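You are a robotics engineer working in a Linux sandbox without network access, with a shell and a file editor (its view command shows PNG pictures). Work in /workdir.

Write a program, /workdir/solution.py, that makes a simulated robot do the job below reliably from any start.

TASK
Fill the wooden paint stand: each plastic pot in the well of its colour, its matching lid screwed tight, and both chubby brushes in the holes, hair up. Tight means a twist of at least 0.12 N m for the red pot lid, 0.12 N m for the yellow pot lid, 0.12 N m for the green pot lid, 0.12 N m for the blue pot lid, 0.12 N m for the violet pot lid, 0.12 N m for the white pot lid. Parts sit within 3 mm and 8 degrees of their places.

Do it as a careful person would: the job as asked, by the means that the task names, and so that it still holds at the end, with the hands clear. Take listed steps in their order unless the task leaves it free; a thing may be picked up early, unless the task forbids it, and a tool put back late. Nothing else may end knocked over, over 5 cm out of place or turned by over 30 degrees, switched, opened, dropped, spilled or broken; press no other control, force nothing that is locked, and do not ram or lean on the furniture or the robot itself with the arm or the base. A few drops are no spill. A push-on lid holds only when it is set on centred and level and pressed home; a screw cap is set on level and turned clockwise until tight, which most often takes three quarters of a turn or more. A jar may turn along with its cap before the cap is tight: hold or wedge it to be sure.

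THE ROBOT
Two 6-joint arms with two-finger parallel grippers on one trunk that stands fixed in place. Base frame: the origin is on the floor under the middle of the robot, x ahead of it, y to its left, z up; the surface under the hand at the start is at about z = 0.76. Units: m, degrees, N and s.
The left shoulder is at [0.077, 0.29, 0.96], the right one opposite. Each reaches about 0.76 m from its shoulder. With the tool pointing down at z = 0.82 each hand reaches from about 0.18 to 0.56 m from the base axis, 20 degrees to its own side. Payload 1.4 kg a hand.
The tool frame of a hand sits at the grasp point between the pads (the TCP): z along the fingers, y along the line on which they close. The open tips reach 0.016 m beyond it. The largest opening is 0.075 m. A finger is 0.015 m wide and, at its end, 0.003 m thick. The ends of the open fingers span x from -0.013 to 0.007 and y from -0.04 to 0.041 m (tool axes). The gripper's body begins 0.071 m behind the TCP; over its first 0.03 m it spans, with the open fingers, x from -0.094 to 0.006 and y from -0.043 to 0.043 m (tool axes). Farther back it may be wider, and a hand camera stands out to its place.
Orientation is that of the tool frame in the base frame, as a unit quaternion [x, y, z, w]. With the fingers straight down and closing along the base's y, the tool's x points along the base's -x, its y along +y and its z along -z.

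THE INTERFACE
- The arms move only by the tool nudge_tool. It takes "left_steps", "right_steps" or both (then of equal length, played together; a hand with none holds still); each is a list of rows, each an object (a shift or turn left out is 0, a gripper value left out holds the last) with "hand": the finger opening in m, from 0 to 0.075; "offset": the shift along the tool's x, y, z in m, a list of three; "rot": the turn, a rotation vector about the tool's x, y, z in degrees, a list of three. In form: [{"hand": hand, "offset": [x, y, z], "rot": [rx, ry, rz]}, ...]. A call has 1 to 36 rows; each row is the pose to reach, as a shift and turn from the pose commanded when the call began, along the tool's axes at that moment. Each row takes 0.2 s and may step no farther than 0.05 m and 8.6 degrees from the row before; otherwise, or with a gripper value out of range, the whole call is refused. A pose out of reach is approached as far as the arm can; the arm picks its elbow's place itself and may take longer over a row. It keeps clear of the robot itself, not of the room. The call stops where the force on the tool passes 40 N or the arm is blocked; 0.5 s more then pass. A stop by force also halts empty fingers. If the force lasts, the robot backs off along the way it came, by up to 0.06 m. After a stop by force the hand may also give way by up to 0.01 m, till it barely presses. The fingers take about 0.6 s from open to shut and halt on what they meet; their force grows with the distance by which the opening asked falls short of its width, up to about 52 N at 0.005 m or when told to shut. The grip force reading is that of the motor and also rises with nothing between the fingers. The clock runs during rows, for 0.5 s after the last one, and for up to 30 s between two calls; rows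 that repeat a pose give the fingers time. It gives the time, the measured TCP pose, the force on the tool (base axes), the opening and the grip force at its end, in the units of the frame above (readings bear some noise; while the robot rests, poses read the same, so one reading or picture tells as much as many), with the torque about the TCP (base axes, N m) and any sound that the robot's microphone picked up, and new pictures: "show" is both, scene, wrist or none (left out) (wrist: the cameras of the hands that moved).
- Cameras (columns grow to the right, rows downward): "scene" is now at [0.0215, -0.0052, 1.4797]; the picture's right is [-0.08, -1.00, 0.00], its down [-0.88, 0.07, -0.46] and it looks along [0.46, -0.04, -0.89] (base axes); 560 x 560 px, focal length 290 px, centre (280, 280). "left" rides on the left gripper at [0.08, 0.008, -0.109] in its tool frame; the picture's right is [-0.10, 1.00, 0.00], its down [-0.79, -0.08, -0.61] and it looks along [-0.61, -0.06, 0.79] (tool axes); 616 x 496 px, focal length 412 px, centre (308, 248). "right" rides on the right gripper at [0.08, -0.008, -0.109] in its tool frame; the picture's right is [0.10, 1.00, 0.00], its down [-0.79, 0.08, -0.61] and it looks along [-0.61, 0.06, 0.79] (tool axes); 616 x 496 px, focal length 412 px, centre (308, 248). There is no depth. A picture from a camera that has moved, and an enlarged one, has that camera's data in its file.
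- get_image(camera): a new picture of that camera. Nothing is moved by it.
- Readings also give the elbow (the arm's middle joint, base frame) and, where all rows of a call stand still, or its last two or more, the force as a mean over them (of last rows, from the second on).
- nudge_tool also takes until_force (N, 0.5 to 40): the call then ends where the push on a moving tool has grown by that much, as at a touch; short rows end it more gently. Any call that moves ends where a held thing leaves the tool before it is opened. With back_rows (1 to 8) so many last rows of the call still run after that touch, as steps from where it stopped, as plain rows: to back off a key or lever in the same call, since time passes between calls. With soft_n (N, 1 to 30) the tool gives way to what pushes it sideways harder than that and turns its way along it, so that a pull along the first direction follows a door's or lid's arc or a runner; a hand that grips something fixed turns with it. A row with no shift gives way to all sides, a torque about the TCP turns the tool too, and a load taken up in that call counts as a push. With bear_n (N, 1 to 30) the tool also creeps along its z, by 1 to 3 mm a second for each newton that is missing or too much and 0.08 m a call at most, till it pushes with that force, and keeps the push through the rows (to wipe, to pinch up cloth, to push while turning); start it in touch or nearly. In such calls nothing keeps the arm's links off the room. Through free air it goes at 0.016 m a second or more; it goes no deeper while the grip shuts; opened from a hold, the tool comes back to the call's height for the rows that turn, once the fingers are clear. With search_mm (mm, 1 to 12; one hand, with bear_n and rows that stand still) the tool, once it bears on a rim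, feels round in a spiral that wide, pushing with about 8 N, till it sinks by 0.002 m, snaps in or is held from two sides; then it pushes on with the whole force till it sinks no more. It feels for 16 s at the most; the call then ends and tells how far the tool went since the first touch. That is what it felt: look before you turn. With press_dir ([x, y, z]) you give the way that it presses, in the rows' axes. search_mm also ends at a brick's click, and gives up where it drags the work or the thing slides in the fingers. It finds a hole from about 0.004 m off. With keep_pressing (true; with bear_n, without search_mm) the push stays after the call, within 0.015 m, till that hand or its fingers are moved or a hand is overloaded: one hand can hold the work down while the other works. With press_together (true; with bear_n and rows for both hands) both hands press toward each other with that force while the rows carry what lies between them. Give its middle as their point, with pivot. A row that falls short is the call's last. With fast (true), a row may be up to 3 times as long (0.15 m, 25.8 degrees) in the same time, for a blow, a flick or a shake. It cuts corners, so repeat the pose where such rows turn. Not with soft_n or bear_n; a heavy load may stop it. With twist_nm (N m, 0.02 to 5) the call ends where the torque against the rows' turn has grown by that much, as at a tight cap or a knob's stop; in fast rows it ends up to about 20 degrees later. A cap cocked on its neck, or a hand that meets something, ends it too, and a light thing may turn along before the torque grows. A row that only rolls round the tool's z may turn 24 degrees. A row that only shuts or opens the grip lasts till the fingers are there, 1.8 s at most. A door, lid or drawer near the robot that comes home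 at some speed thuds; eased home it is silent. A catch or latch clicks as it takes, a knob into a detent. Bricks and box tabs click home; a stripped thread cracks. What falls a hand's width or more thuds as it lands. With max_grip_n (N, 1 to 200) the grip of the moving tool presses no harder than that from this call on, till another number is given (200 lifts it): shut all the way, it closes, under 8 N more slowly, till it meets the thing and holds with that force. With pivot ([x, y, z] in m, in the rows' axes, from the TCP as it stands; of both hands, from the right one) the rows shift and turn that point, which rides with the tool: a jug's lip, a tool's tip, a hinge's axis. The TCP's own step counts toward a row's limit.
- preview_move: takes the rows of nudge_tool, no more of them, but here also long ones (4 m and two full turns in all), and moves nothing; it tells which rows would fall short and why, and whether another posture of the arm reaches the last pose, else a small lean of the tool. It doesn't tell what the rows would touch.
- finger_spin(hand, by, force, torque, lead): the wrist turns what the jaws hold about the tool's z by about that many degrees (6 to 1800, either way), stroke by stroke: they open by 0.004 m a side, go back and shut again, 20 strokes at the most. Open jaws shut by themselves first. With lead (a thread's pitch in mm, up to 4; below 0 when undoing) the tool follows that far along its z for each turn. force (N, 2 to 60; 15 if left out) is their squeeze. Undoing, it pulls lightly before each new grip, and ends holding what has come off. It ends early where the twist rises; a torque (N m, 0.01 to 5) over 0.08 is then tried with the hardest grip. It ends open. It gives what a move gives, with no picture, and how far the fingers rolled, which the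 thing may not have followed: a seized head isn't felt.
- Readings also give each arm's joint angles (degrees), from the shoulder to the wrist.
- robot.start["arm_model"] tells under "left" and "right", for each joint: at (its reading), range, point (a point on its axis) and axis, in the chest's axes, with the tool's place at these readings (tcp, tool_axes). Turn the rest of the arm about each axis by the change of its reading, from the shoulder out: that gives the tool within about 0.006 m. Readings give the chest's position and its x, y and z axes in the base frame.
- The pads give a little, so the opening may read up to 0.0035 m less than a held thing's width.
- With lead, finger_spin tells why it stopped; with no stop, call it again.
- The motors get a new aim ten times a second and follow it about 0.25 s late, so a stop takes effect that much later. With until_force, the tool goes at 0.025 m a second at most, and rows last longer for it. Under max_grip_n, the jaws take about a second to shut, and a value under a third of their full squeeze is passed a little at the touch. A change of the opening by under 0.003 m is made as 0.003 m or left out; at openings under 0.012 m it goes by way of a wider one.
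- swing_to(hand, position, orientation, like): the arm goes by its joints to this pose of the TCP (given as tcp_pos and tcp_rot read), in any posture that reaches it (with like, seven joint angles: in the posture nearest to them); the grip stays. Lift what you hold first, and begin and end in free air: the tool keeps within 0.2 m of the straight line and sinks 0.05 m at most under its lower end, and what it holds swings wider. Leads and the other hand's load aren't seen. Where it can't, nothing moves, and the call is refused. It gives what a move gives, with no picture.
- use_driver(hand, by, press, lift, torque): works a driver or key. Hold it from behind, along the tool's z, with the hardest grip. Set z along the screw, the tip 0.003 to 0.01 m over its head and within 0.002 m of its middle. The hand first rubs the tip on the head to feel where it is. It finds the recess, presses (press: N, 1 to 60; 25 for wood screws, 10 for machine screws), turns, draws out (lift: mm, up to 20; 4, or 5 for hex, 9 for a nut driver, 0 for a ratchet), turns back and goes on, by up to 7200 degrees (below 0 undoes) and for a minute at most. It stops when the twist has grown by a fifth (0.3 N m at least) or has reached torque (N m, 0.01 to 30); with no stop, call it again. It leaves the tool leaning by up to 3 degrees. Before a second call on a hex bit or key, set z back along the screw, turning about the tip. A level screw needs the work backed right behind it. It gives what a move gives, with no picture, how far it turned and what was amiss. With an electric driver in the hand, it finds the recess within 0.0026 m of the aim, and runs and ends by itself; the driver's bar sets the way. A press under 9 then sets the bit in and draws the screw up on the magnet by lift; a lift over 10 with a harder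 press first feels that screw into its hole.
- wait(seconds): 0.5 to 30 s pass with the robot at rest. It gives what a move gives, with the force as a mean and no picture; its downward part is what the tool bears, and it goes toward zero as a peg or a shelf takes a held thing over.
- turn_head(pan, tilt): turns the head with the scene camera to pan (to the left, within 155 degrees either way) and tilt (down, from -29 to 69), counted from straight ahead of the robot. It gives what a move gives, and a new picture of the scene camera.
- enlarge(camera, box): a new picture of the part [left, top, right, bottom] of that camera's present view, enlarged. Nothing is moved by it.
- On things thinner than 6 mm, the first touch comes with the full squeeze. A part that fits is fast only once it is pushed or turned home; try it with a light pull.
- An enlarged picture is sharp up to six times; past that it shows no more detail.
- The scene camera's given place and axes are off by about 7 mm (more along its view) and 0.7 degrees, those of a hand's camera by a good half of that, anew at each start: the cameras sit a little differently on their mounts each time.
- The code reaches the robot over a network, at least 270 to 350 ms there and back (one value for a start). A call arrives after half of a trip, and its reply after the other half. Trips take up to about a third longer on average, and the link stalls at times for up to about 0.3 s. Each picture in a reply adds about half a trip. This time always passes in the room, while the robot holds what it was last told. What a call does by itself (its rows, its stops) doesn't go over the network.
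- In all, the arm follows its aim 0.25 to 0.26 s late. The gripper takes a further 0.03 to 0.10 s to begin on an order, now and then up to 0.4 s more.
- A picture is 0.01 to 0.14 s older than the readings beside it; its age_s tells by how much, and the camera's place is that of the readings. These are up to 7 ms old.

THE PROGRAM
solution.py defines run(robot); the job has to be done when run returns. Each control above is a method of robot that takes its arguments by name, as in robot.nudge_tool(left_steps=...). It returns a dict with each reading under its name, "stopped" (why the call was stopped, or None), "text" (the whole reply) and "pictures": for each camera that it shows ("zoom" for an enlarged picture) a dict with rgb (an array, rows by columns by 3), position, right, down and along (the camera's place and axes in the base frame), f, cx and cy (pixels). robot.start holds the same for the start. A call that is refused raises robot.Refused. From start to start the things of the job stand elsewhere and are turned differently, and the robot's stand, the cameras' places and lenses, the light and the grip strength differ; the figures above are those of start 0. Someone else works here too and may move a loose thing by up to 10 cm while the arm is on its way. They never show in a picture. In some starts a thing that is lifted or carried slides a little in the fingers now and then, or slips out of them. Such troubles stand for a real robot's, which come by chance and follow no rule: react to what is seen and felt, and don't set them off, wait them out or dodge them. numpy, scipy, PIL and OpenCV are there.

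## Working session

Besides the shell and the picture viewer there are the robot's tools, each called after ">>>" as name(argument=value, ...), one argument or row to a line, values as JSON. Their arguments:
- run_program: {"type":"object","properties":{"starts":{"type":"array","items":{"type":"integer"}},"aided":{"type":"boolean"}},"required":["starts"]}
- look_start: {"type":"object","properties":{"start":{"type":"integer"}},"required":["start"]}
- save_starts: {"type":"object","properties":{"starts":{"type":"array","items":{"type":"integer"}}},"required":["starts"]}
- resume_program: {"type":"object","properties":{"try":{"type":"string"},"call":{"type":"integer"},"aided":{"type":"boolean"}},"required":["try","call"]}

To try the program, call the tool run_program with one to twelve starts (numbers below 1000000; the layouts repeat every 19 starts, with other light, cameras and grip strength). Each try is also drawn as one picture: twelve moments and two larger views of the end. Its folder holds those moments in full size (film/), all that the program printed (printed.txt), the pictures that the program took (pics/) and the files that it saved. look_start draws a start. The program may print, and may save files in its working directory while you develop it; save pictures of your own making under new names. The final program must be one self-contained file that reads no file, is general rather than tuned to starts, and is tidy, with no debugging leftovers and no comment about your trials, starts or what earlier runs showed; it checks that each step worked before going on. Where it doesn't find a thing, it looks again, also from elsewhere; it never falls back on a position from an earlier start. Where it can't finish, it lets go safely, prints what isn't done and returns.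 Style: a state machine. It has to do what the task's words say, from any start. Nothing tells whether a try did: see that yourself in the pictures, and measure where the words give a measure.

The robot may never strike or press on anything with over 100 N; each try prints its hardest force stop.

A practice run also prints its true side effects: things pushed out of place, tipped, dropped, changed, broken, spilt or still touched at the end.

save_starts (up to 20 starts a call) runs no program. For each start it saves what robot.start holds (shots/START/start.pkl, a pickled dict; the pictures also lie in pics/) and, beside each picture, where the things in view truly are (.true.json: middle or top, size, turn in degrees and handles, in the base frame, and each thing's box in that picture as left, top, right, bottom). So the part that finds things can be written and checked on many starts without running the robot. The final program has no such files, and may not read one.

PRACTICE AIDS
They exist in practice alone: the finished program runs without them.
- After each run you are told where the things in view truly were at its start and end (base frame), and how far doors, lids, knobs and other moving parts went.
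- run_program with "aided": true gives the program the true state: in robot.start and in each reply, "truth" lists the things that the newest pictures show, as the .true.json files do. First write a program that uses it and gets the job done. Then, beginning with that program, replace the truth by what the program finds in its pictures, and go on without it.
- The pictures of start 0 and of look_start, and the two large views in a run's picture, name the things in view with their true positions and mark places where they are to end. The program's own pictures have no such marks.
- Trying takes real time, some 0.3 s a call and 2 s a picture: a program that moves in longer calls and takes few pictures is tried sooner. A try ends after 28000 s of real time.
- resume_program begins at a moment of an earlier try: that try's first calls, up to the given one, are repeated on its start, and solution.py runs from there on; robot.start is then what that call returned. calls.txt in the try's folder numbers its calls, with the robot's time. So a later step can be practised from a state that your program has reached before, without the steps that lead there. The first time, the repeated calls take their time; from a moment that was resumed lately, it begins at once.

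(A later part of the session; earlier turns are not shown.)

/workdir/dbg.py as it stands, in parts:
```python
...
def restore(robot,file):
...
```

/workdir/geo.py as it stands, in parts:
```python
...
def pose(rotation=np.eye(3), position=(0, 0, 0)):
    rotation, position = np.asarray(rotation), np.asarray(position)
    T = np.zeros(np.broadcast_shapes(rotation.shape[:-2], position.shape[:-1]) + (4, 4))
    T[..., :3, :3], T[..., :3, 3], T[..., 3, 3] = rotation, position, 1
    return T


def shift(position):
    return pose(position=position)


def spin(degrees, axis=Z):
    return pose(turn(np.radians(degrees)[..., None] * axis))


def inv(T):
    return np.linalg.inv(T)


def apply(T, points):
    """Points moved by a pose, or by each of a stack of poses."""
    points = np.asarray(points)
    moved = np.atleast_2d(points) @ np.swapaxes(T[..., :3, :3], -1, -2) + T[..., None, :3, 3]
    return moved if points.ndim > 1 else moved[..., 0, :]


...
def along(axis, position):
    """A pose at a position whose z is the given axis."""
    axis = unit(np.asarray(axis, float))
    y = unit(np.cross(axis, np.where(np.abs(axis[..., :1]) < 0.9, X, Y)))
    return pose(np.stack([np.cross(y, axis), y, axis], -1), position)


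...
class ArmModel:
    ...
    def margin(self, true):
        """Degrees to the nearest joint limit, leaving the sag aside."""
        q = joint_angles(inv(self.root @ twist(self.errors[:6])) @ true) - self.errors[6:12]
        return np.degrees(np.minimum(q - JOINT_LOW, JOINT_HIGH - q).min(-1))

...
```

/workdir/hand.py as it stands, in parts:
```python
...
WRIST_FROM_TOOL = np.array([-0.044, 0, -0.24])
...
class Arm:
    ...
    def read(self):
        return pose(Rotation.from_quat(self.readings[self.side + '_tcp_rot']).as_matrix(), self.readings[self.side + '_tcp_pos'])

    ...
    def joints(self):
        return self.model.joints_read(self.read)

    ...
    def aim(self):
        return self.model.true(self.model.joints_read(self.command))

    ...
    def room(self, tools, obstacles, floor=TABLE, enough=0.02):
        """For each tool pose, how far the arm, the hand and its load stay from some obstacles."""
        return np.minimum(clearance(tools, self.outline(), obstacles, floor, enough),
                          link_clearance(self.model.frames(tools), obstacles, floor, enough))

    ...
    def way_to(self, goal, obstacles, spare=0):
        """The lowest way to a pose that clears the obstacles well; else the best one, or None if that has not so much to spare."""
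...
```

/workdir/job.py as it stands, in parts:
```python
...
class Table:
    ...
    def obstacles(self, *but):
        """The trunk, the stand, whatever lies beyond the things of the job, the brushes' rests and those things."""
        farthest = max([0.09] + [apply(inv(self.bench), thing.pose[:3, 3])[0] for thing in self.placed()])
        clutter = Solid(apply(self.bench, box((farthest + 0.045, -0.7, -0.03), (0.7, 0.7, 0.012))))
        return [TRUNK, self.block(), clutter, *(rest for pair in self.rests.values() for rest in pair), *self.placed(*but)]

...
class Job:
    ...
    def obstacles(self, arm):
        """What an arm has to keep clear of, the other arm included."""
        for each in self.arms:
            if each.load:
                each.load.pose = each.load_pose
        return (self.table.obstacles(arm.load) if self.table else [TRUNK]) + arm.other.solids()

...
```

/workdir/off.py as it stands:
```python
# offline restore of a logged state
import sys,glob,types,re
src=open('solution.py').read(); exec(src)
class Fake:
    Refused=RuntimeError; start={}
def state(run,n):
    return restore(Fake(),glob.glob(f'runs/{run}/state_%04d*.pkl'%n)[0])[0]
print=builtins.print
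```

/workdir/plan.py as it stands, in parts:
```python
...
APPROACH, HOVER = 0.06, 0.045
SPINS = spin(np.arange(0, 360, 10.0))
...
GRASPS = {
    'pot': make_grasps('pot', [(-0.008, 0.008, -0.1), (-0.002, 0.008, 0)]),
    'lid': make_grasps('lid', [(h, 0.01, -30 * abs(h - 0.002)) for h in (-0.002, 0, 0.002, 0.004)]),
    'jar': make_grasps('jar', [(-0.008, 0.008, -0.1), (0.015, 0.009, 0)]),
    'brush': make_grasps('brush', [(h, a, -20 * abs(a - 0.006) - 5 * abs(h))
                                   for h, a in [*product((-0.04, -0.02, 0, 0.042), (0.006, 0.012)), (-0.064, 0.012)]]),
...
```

View /workdir/v/a.png

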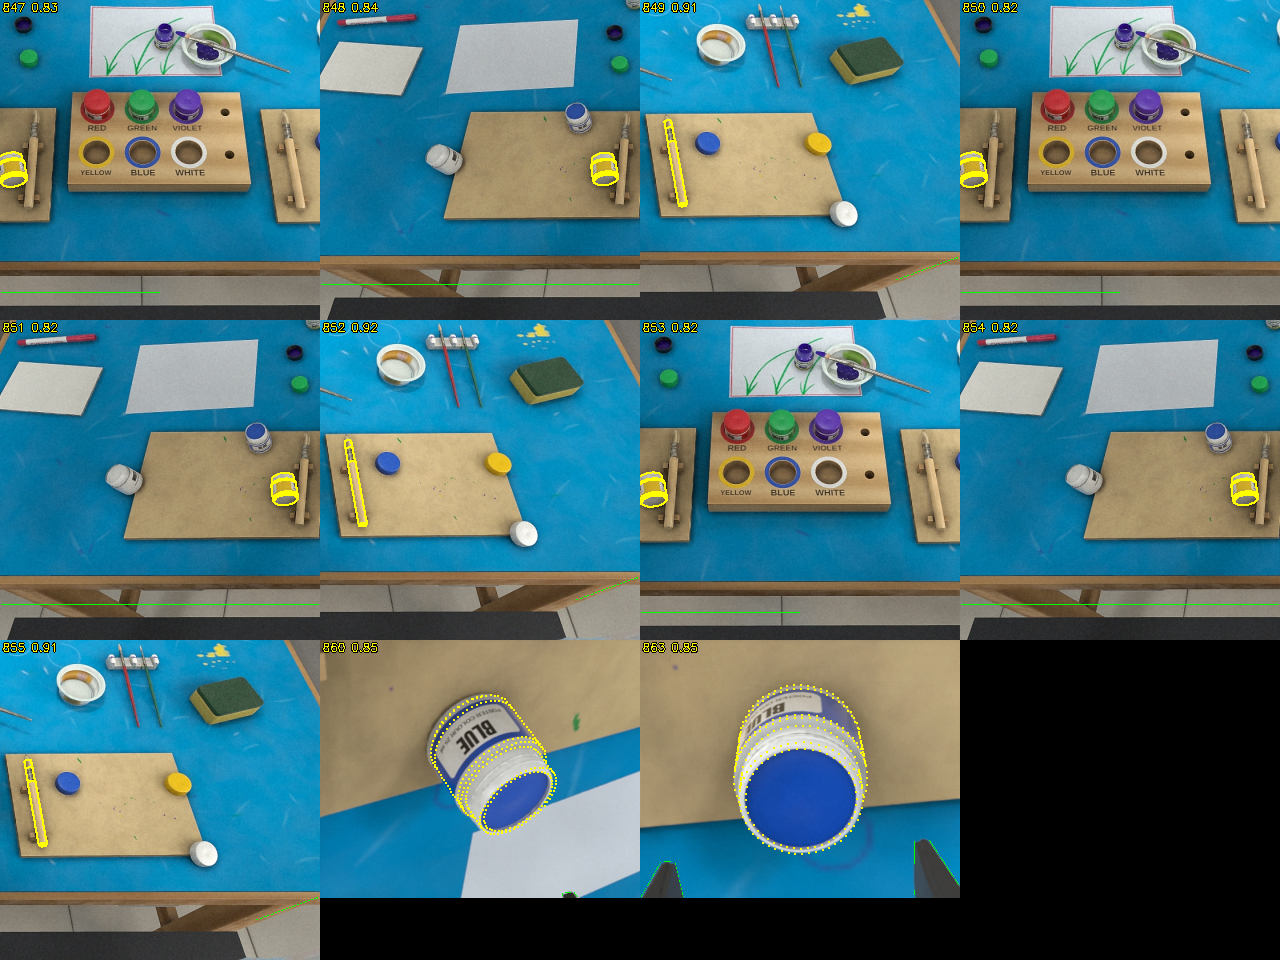

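```bash
cd /workdir && for s in 170 164 165; do echo == $s; grep -v INSPECT runs/060_start$s/log.txt | grep -B9 -A4 "^trouble: .*\(no free way\|fell short\|no grip\)" | cut -c1-230; done
```

```text
== 170
  #95 held right red lid 1  moved [-0.1 -0.   0. ] 1.2 deg m0.96 err [ 0.1 -0.8  0.1] tilt 2/1
  #98 held right red lid 1  moved [ 0.2 -0.  -0.3] 0.6 deg m0.92 err [-1.4  0.5 -1.1] tilt 1/1
  #100 rest red pot 1  [384.3 -45.4 779.8] m0.87 err [-0.9  0.5  0.8] tilt 0/0
  #110 INSERT right red lid True h -1.7 [ 0.8  0.2 -1.7] tilt 0.4 grip [ 0.5 -0.  11.6] lean -2/-0.2 w 35.6 lands 6 beside [0. 0.]
#112 screw_lid red t=252 real=242
  #157 HANGS True 0.99
  #159 held right red jar 1  moved [ 1.2 -0.   0.4] 0.8 deg m0.86 err [-0.3 -0.3 -1.9] tilt 1/1
#159 tighten_lid red t=358 real=294
  #166 held right red jar 1  moved [-1.8  1.8 -2.2] 1.3 deg m0.80 err [-3.5 -0.9  0.5] tilt 89/89
trouble: the left arm finds no free way
#166 recover red t=380 real=311
#166 survey red t=380 real=311
  lost []
#173 stage_pot red t=402 real=331
--
  #294 rest red jar 1  [385.4  -4.7 775.3] m0.69 err [ 1.2  0.2 -3.7] tilt 0/0
  #297 rest red jar 2  [383.9  -6.3 777.8] m0.72 err [-0.3 -1.4 -1.2] tilt 0/0
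  #297 take left red jar False
  #302 rest red jar 1  [378.   -6.  782.5] m0.95 err [-6.2 -1.1  3.5] tilt 20/0
  #305 rest red jar 2  [378.   -6.4 778.1] m0.73 err [-6.2 -1.6 -0.9] tilt 18/0
  #305 take left red jar False
  #309 rest red jar 1  [382.7  -5.2 776.1] m0.88 err [-1.5 -0.3 -2.9] tilt 0/0
  #312 rest red jar 2  [383.3  -5.2 778.5] m0.70 err [-0.9 -0.3 -0.5] tilt 0/0
  #312 take left red jar False
trouble: no grip on the red jar suits its place
#312 recover red t=723 real=502
#312 survey red t=723 real=502
  lost []
#317 seat_jar red t=732 real=510
== 164
  #868 held right yellow lid 1  moved [ 0.1 -0.  -0.2] 1.8 deg m0.90 err [-2.1 -0.5 -0.7] tilt 2/4
  #870 rest yellow pot 1  [335.3 -35.9 780.2] m0.89 err [-2.4 -0.1  1.2] tilt 0/0
  #885 INSERT right yellow lid True h -1.2 [ 0.5  1.3 -1.2] tilt 0.5 grip [-0.6  0.  12.1] lean 7/-0.7 w 36.2 lands 7 beside [0. 0.]
#887 screw_lid yellow t=1674 real=1066
  #933 HANGS True 0.92
  #935 held right yellow jar 1  moved [ 0.6 -0.1 -1.2] 0.4 deg m0.81 err [-0.5 -0.  -0.6] tilt 2/2
#935 tighten_lid yellow t=1780 real=1112
  #942 held right yellow jar 1  moved [-3.1  3.2 -1.3] 2.8 deg m0.69 err [-3.5 -0.5  0.2] tilt 88/90
  #944 SAYS nudge_tool left hand out of reach, approached as far as the arm can: row 11 (row 11: joint 4 at its end (1 is at the shoulder); short by 0.004 m and 7.0 degrees)
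trouble: the left arm fell short
#944 recover yellow t=1814 real=1135
#944 survey yellow t=1814 real=1135
  lost []
#951 stage_pot yellow t=1832 real=1152
  #955 held right yellow jar 1  moved [ 0.2 -0.  -0.3] 0.1 deg m0.85 err [-0.4 -0.3 -1. ] tilt 0/0
  #961 down right [337.1 -37.4 779. ]
#961 screw_lid yellow t=1857 real=1166
  #994 HANGS True 0.90
  #996 held right yellow jar 1  moved [ 1.1 -0.1  0.9] 0.5 deg m0.79 err [-0.2  0.  -1.4] tilt 2/3
#996 tighten_lid yellow t=1927 real=1202
  #1003 held right yellow jar 1  moved [ 2.1 -0.6 -6.7] 9.7 deg m0.58 err [ 3.  -5.8  0.4] tilt 86/90
trouble: the left arm finds no free way
#1003 recover yellow t=1949 real=1221
#1003 survey yellow t=1949 real=1221
  lost []
#1010 stage_pot yellow t=1972 real=1242
== 165
  #1037 held right yellow lid 1  moved [-0.   0.   0.1] 0.2 deg m0.93 err [-3.6 -0.9 -0.1] tilt 0/1
  #1039 HANGS False 0.11
  #1041 rest yellow pot 1  [338.3 -39.7 780.8] m0.84 err [-3.5 -0.4  1.8] tilt 0/0
  #1051 INSERT right yellow lid True h -1.2 [ 0.2 -0.7 -1.2] tilt 0.1 grip [ 0.8 -0.1 13.8] lean -1/-0.4 w 35.8 lands 1 beside [0. 0.]
#1053 screw_lid yellow t=1761 real=1155
  #1076 HANGS True 0.92
  #1078 held right yellow jar 1  moved [ 0.7 -0.1  0.6] 3.0 deg m0.71 err [-3.6 -0.1  2.7] tilt 3/0
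#1078 tighten_lid yellow t=1806 real=1181
  #1085 held right yellow jar 1  moved [4.  5.4 0.3] 3.5 deg m0.68 err [-3.1 -0.1  1. ] tilt 88/88
trouble: the left arm finds no free way
#1085 recover yellow t=1828 real=1198
#1085 survey yellow t=1828 real=1198
  lost []
#1092 stage_pot yellow t=1848 real=1220
```

```bash
cd /workdir && echo == 166; grep -v "INSPECT.*jar\|anchor" runs/060_start166/log.txt | sed -n '/plant_brush/,$p' | cut -c1-200; echo == 162;  grep -v INSPECT runs/060_start162/log.txt | grep -B4 -A7 "^trouble" | cut -c1-200; echo == 169;  grep -v INSPECT runs/060_start169/log.txt | grep -B4 -A7 "^trouble" | cut -c1-200
```

```text
== 166
#1337 plant_brush chubby brush t=2372 real=1461
  #1342 rest chubby brush 1  [360.5 139.4 785.1] m0.79 err [-1.5  0.2  1.1] tilt 92/90
  #1345 rest chubby brush 2  [361.6 139.3 784.2] m0.74 err [-0.4  0.2  0.2] tilt 91/90
  #1352 take right chubby brush grip [42.3 -0.  17.4] lean -83/-0.0 w 9.9
  #1367 held right chubby brush 2  moved [ 4.2 -2.9  0.5] 0.4 deg m0.95 err [ 0.7 -0.5 -0.9] tilt 1/0
  #1376 INSERT right chubby brush True h -0.0 [ 2.1  2.  -0. ] tilt 1.3 grip [46.4 -2.9 17.8] lean -83/-0.3 w 10.1 lands 5 beside [0. 0.]
  INSPECT chubby brush 0.83 [ 1.2  1.4 -0.9] tilt 1.4
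  SEATED chubby brush off [0.4 0.2 1. ] tilt 0
#1390 inspect_brush chubby brush t=2499 real=1536
  INSPECT chubby brush 0.92 [ 0.4 -0.2 -0.7] tilt 0.1
#1399 survey chubby brush t=2526 real=1547
  INSPECT chubby brush 0.55 [-0.6  0.1 -0.1] tilt 0.4
  lost []
#1402 plant_brush chubby brush t=2526 real=1554
  #1407 rest chubby brush 1  [ 373.2 -234.1  782.7] m0.77 err [-1.8  3.7 -1.3] tilt 90/90
  #1411 rest chubby brush 2  [ 372.2 -238.4  784.6] m0.79 err [-2.8 -0.5  0.6] tilt 90/90
  #1418 take right chubby brush grip [-19.5   0.   -3.2] lean -67/0.0 w 11.0
  #1437 held right chubby brush 2  moved [ 1.3 -1.2 -0.7] 1.4 deg m0.82 err [-0.8  0.1 -0.5] tilt 2/0
  #1446 LAG right cmd [ 379.3 -159.7  817.2] read [ 383.1 -154.1  848. ] deg [-1.  -6.2 -0.8] q [  0.6  21.2 133.8   0.5 -69.7 -62.3]
  #1447 LAG right cmd [ 379.3 -159.7  817.2] read [ 384.6 -152.   848.4] deg [-1.6 -7.3 -1.7] q [  0.6  22.  133.3   0.4 -70.9 -63.3]
  #1449 INSERT right chubby brush False h 20.0 [-2.9  1.1 39.9] tilt 0.7 grip [-18.2  -1.2  -4. ] lean -68/1.3 w 11.0 lands 6 beside [0. 0.]
  #1466 held right chubby brush 2  moved [ 0.8 -1.3  0.5] 3.6 deg m0.85 err [ 0.3 -1.2 -2.5] tilt 4/4
  #1471 LAG right cmd [ 377.5 -159.5  817.1] read [ 380.1 -153.9  848. ] deg [-1.6 -6.7 -0.8] q [ -0.5  22.5 135.7  -4.5 -73.7 -61.5]
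  #1472 LAG right cmd [ 377.5 -159.4  817.2] read [ 381.7 -151.8  848.2] deg [-1.9 -7.1 -2. ] q [ -0.2  22.9 135.4  -4.9 -74.1 -62.2]
  #1474 INSERT right chubby brush False h 19.1 [-2.4 -0.5 40.2] tilt 1.1 grip [-17.4  -2.5  -3.5] lean -71/0.6 w 11.0 lands 2 beside [0. 0.]
  #1480 held right chubby brush 1  moved [-3.3  4.   2.6] 4.8 deg m0.58 err [-3.8  2.3  0. ] tilt 5/3
  #1484 held right chubby brush 2  moved [-0.5  1.  -0.2] 3.0 deg m0.71 err [-0.2 -1.2 -1. ] tilt 3/3
  #1491 take left chubby brush grip [37.6  0.  27.6] lean -67/-0.0 w 10.1
  #1491 met at [-120.3  -34.8  870. ] axis [ 0. -0.  1.]
  #1508 held left chubby brush 2  moved [ 0.9  2.4 -1. ] 0.8 deg m0.75 err [-0.8 -0.  -1.6] tilt 1/0
  #1514 LAG left cmd [ 391.9 -131.6  867.1] read [ 398.5 -148.   901.2] deg [ 0.  -5.6  3.8] q [-42.6  37.2  95.5  -9.3  44.   28. ]
  #1516 INSERT left chubby brush False h 20.5 [-3.1 -2.9 33.9] tilt 0.9 grip [38.6  2.4 26.6] lean -68/-0.7 w 10.1 lands 4 beside [2. 0.]
  #1529 held left chubby brush 2  moved [ 0.3 -1.6  1. ] 1.0 deg m0.78 err [-0.6  0.1 -1.9] tilt 1/1
  #1544 LAG left cmd [ 394.9 -125.2  867.1] read [ 400.9 -140.8  901.5] deg [-0.  -5.4  3.7] q [-41.9  36.2  97.7 -11.1  44.2  28.7]
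  #1546 INSERT left chubby brush False h 19.8 [-1.9  2.4 34.5] tilt 0.5 grip [38.9  0.8 27.6] lean -69/-0.2 w 10.1 lands 5 beside [-2.  0.]
  #1549 GLIDE left worst [ 1.4 -0.9  8. ] of [8.2 1.3]
  #1559 held left chubby brush 2  moved [ 1.1  1.5 -3. ] 2.7 deg m0.80 err [-1.   0.3 -1.6] tilt 3/3
  #1564 LAG left cmd [ 396.  -128.5  865.4] read [ 397.  -142.3  900.4] deg [ 0.6 -5.2  2.8] q [-41.7  36.4  99.8 -16.1  45.6  25.4]
  #1565 LAG left cmd [ 396.  -128.5  865.5] read [ 401.5 -145.3  900.8] deg [ 0.1 -5.5  4. ] q [-41.8  37.1  99.  -16.7  45.3  26.1]
  #1567 INSERT left chubby brush False h 19.5 [-0.3  1.2 33.7] tilt 0.9 grip [40.   2.2 24.6] lean -71/-0.1 w 10.1 lands 2 beside [0. 2.]
  #1580 held left chubby brush 2  moved [ 1.2 -0.8 -2.9] 4.6 deg m0.80 err [-0.7  0.7 -2.3] tilt 5/5
trouble: the chubby brush does not go into its hole
#1580 recover chubby brush t=2957 real=1819
#1580 survey chubby brush t=2957 real=1819
  INSPECT chubby brush 0.48 [-0.6  0.2 -0.1] tilt 0.6
  lost []
#1585 plant_brush chubby brush t=2967 real=1830
  #1598 held left chubby brush 2  moved [-1.1 -0.6  1.5] 0.5 deg m0.85 err [-0.9 -0.6 -2.2] tilt 0/0
  #1604 INSERT left chubby brush True h -1.9 [ 0.9 -0.8 -1.9] tilt 0.4 grip [40.1  0.8 23.2] lean -75/-0.1 w 10.1 lands 3 beside [0. 0.]
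  INSPECT chubby brush 0.79 [-0.7 -2.1 -1.1] tilt 0.3
  SEATED chubby brush off [ 1.4 -1.1  1. ] tilt 0
#1616 inspect_brush chubby brush t=3044 real=1881
  INSPECT chubby brush 0.79 [ 0.3 -0.4 -0.8] tilt 0.1
#1628 survey chubby brush t=3084 real=1896
  INSPECT chubby brush 0.47 [-0.5  0.2 -0. ] tilt 0.6
  INSPECT chubby brush 0.67 [ 0.3 -0.8  0. ] tilt 0.2
  lost []
glides 111 [2.6 4.6 7.7 8.2]
END #1631 t=3084 real=1901 done 8 troubles 1
== 162
#29 calibrate  t=92 real=158
#50 stage_pot red t=148 real=180
  #54 rest red pot 1  [550.  323.2 781.9] m0.70 err [-3.1  0.8  3.9] tilt 90/90
  #57 rest red pot 2 WEAK [550.  323.2 781.9] m0.50 err [-3.1  0.8  3.9] tilt 90/90
trouble: the red pot is not seen where it should be
#57 recover red t=163 real=195
#57 survey red t=163 real=195
  lost []
#62 stage_pot red t=172 real=207
  #66 rest red pot 1  [550.4 322.  782.5] m0.58 err [-2.8 -0.4  4.5] tilt 90/90
  #69 rest red pot 2 WEAK [550.4 322.  782.5] m0.51 err [-2.8 -0.4  4.5] tilt 90/90
trouble: the red pot is not seen where it should be
#69 recover red t=193 real=219
#69 survey red t=193 real=220
  lost ['red pot']
#74 seek red t=202 real=228
trouble: not found: red pot
#109 recover red t=277 real=268
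#109 survey red t=277 real=268
  lost []
#113 stage_pot green t=283 real=275
  #117 rest green pot 1  [391.3 420.  788.5] m0.90 err [-1.8  2.5  1.5] tilt 0/0
  #120 rest green pot 2  [390.2 420.3 789.2] m0.86 err [-2.9  2.8  2.2] tilt 0/0
  #127 take left green pot grip [-1.9  0.   3.2] lean 0/-0.0 w 34.5
== 169
  lost []
#530 stage_pot violet t=966 real=658
  #535 rest violet pot 1 WEAK [268.9 318.6 784.3] m0.01 err [10.5 60.3  5.3] tilt 23/0
  #538 rest violet pot 1 WEAK [268.9 318.6 784.3] m0.02 err [10.5 60.3  5.3] tilt 23/0
trouble: the violet pot is not seen where it should be
#538 recover violet t=990 real=667
#538 survey violet t=990 real=667
  lost []
#543 stage_pot violet t=998 real=674
  #547 rest violet pot 1  [257.2 257.6 778.1] m0.66 err [-1.2 -0.6 -0.9] tilt 0/0
  #550 rest violet pot 2  [253.8 259.2 781.8] m0.80 err [-4.5  0.9  2.8] tilt 0/0
  #557 take left violet pot grip [ 0.2 -0.   5.5] lean -0/0.0 w 34.3
```

```bash
cd /workdir && for k in brush lid jar; do for b in 056 059 060; do echo -n "$k $b: "; grep -h "INSERT.* $k " runs/${b}_*/log.txt | grep -o "True\|False" | sort | uniq -c | tr '\n' ' '; echo; done; done; for b in 059 060; do grep -h "met at" runs/${b}_*/log.txt | awk '{gsub(/[\[\]]/," "); if ($10<-0.9 || $9<-0.9 || $9>0.9) printf "%d,%d,%d ", ($4-10)/60*1, ($5+45)/30-1, ($6+5)/10; }' | tr ' ' '\n' | sort | uniq -c | sort -rn | head -8 | tr '\n' ';'; echo; done; cat > t76.py <<'EOF'
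exec(open('off.py').read())
np.set_printoptions(precision=0,suppress=True,linewidth=170)
for run,n in [('060_start170',166),('060_start164',1003),('060_start165',1085),('060_start164',944)]:
    J=restore(Fake(),f'runs/{run}/state_%04d_recover.pkl'%n)[0]; L,R=J.arms; jar=R.load
    print(run,n,'jar',jar.pose[:3,3]*1e3,jar.pose[:3,2]*100,'bench',J.table.bench[:3,3]*1e3,'L q',np.degrees(L.joints),'R q',np.degrees(R.joints))
    g=GRASPS['jar'][0]; g=g[(g[:,2,2]>.999)&(g[:,2,3]<0)][0]
    T=jar.pose@SPINS[::2]@g@shift(-APPROACH*Z); ob=J.obstacles(L)
    print(' margins',L.model.margin(T)); print(' room',L.room(T,ob)*1e3); print(' q5',np.degrees(L.model.joints(T)[:,3:]).T[:2])
    print(' ways',[L.way_to(t,ob) is not None for t in T])
    print(' start room',L.room(L.aim[None],ob)*1e3)
EOF
OMP_NUM_THREADS=1 python3 t76.py
```

```text
brush 056:       2 False      24 True 
brush 059:       2 False      21 True 
brush 060:       9 False      24 True 
lid 056:       9 False      72 True 
lid 059:       2 False      72 True 
lid 060:       9 False      72 True 
jar 056:       3 False      72 True 
jar 059:       3 False      72 True 
jar 060:       5 False      71 True 
     19 -1,0,98;     10 0,0,98;      9 -2,0,94;      7 -2,0,98;      5 -1,0,93;      3 -2,1,98;      3 -2,1,97;      3 -1,1,98;
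     15 -1,1,98;      9 -2,1,94;      8 -2,0,98;      6 0,0,98;      5 -2,1,98;      5 -1,0,94;      4 0,0,94;      4 -2,1,97;
060_start170 166 jar [398.  30. 935.] [  -0. -100.    0.] bench [519. -55. 788.] L q [ -3.   6. 138. -25.  67. -23.] R q [ 24.  29. 137. -73. -67. -48.]
 margins [ -9. -13. -17. -21. -22. -24. -44. -63. -43. -23.  -8.  -6.  -6.  -6.  -6.  -5.  -5.  -5.]
 room [20. 20. 20. 20. 20. 20. 20. 20. 20. 20. 20. 20. 20. 20. 20. 20. 20. 20.]
 q5 [[ -96. -100. -105. -108. -110. -110. -108. -105. -102.  -99.  -96.  -93.  -90.  -89.  -88.  -88.  -90.  -92.]
 [  86.   86.   86.   86.   86.   86.   86.   86.   86.   87.   87.   87.   87.   87.   87.   86.   86.   86.]]
 ways [True, True, True, True, True, True, True, True, False, True, True, True, True, True, True, True, True, True]
 start room [20.]
060_start164 1003 jar [409.  29. 938.] [  -0. -100.    0.] bench [472.  53. 788.] L q [-11.  -3. 149. -40.  45. -38.] R q [ 24.  27. 140. -80. -65. -49.]
 margins [ -4.  -8. -12. -16. -17. -28. -47. -59. -39. -20.  -3.  -3.  -3.  -3.  -3.  -3.  -2.  -2.]
 room [20. 20. 20. 20. 20. 20. 20. 20. 20. 20. 20. 20. 20. 20. 20. 20. 20. 20.]
 q5 [[ -91.  -95. -100. -103. -105. -105. -103. -100.  -97.  -94.  -90.  -87.  -85.  -83.  -83.  -83.  -85.  -87.]
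 [  83.   83.   83.   83.   83.   83.   83.   83.   84.   84.   84.   84.   84.   84.   84.   84.   83.   83.]]
 ways [True, True, True, True, True, True, True, True, True, True, True, True, True, True, True, True, True, True]
 start room [20.]
060_start165 1085 jar [356.  42. 974.] [   0. -100.    1.] bench [478. -99. 788.] L q [ -2.  -9. 141. -10.  68. -23.] R q [ 33.  10. 150. -69. -55. -50.]
 margins [ -7. -12. -18. -22. -25. -26. -36. -56. -51. -32. -13. -10.  -7.  -5.  -5.  -5.  -5.  -4.]
 room [20. 20. 20. 20. 20. 20. 20. 20. 20. 20. 20. 20. 20. 20. 20. 20. 20. 20.]
 q5 [[ -95.  -99. -105. -110. -113. -114. -113. -111. -108. -104. -101.  -97.  -94.  -92.  -90.  -89.  -89.  -91.]
 [  85.   85.   85.   85.   85.   85.   85.   85.   86.   86.   86.   86.   86.   86.   86.   86.   86.   85.]]
 ways [True, True, True, True, True, True, True, True, True, True, True, True, True, True, True, True, True, True]
 start room [20.]
060_start164 944 jar [409.  30. 937.] [  -0. -100.    1.] bench [472.  53. 788.] L q [  3.  35. 115.  88.  82. -95.] R q [ 25.  27. 140. -79. -64. -50.]
 margins [-10. -15. -19. -22. -23. -23. -42. -61. -45. -26. -10.  -7.  -5.  -3.  -3.  -3.  -4.  -7.]
 room [20. 20. 20. 20. 20. 20. 20. 20. 20. 20. 20. 20. 20. 20. 20. 20. 20. 20.]
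 q5 [[ -98. -102. -106. -109. -111. -110. -109. -107. -104. -100.  -97.  -95.  -92.  -91.  -90.  -90.  -92.  -94.]
 [  83.   83.   83.   83.   83.   83.   83.   84.   84.   84.   84.   84.   84.   84.   84.   84.   84.   83.]]
 ways [True, True, True, True, True, True, True, True, True, True, True, True, True, True, True, True, True, True]
 start room [20.]
```

```bash
cd /workdir && cat > t77.py <<'EOF'
exec(open('off.py').read())
np.set_printoptions(precision=0,suppress=True,linewidth=200)
for run,n in [('060_start170',159),('060_start164',935),('060_start165',1078),('059_start152',1312)]:
    J=state(run,n); L,R=J.arms; jar=R.load; held=inv(R.grip)
    g=GRASPS['jar'][0]; g=g[(g[:,2,2]>.999)&(g[:,2,3]<0)][0]
    swept=spin(-np.arange(0,151,30.))@held; tools=SPINS[::2]@g
    print(run,'bench',J.table.bench[0,3])
    for z in (.9,.94,.98,1.02,1.06):
        row=[]
        for x in (.26,.3,.35,.4,.45,.5):
            best=(-99,)
            for y in (-.03,-.015,0,.015,.03):
              for k,ax in enumerate([(0,-1,0),(.17,-1,0),(-.17,-1,0),(0,-1,.12)]):
                pl=along(np.array(ax,float),[x,y,z])@SPINS[::2]
                T=pl[:,None]@swept; gm=R.model.margin(T).min(1); gm[apply(T,WRIST_FROM_TOOL)[...,2].min(1)<.88]=-99; gm=gm.max()
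                A=pl[0]@tools; tm=np.minimum(L.model.margin(A),L.model.margin(A@shift(-APPROACH*Z))+3); tm[apply(A,WRIST_FROM_TOOL)[:,2]<.88]=-99
                best=max(best,(round(min(gm,tm.max())),round(y*1e3),k))
            row.append(best)
        print('  z',z,row)
EOF
OMP_NUM_THREADS=1 python3 t77.py
```

```text
060_start170 bench 0.5191819833081235
  z 0.9 [(-21, 15, 0), (-13, 15, 0), (-4, 15, 0), (3, 0, 0), (2, 0, 0), (2, 0, 0)]
  z 0.94 [(-4, 30, 1), (1, 30, 1), (4, 0, 0), (4, 0, 0), (3, 0, 0), (2, 0, 0)]
  z 0.98 [(3, 15, 1), (7, 0, 0), (6, 0, 0), (4, 0, 0), (3, 0, 0), (2, 0, 0)]
  z 1.02 [(8, 0, 0), (9, 0, 0), (6, 0, 0), (4, 0, 0), (3, 0, 0), (1, 0, 0)]
  z 1.06 [(12, 0, 0), (9, 0, 0), (6, 0, 0), (4, 0, 0), (3, 0, 0), (1, 0, 0)]
060_start164 bench 0.47168452431689617
  z 0.9 [(-28, 30, 0), (-18, 0, 1), (-9, 15, 1), (-1, 30, 1), (3, 15, 0), (4, 0, 0)]
  z 0.94 [(-8, 30, 1), (-2, 30, 1), (4, 30, 1), (5, 0, 0), (5, 0, 0), (4, 0, 0)]
  z 0.98 [(3, 15, 1), (7, 30, 1), (7, 0, 0), (7, 0, 0), (5, 0, 0), (4, 0, 0)]
  z 1.02 [(8, 15, 1), (10, 0, 0), (10, 0, 0), (7, 0, 0), (5, 0, 0), (4, 0, 0)]
  z 1.06 [(12, 30, 1), (13, 0, 0), (9, 0, 0), (7, 0, 0), (5, 0, 0), (4, 0, 0)]
060_start165 bench 0.47781749558471276
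  z 0.9 [(-24, 0, 1), (-14, 0, 1), (-4, 0, 1), (-1, 30, 0), (2, 15, 0), (1, 15, 0)]
  z 0.94 [(-7, 30, 1), (-1, 30, 1), (1, 30, 1), (4, 0, 0), (2, 15, 0), (1, 15, 0)]
  z 0.98 [(3, 30, 1), (4, 30, 1), (6, 0, 0), (4, 0, 0), (3, 0, 0), (3, 0, 0)]
  z 1.02 [(8, 30, 1), (9, 0, 0), (7, 0, 0), (5, 0, 0), (4, 0, 0), (3, 0, 0)]
  z 1.06 [(12, -15, 3), (10, -15, 3), (8, 0, 0), (6, 0, 0), (4, 0, 0), (3, 0, 0)]
059_start152 bench 0.4272925814439857
  z 0.9 [(-29, 30, 0), (-21, 30, 1), (-11, 30, 1), (-5, 30, 1), (0, 0, 0), (-1, 0, 0)]
  z 0.94 [(-15, 30, 1), (-10, 30, 1), (-3, 30, 1), (-1, 15, 0), (1, 0, 0), (0, 0, 0)]
  z 0.98 [(1, 15, 1), (3, 30, 1), (5, 0, 0), (2, 0, 0), (1, 0, 0), (0, 0, 0)]
  z 1.02 [(6, 30, 1), (6, 0, 0), (5, 0, 0), (2, 0, 0), (1, 0, 0), (0, 0, 0)]
  z 1.06 [(11, 0, 0), (8, 0, 0), (5, 0, 0), (2, 0, 0), (1, 0, 0), (0, 0, 0)]
```

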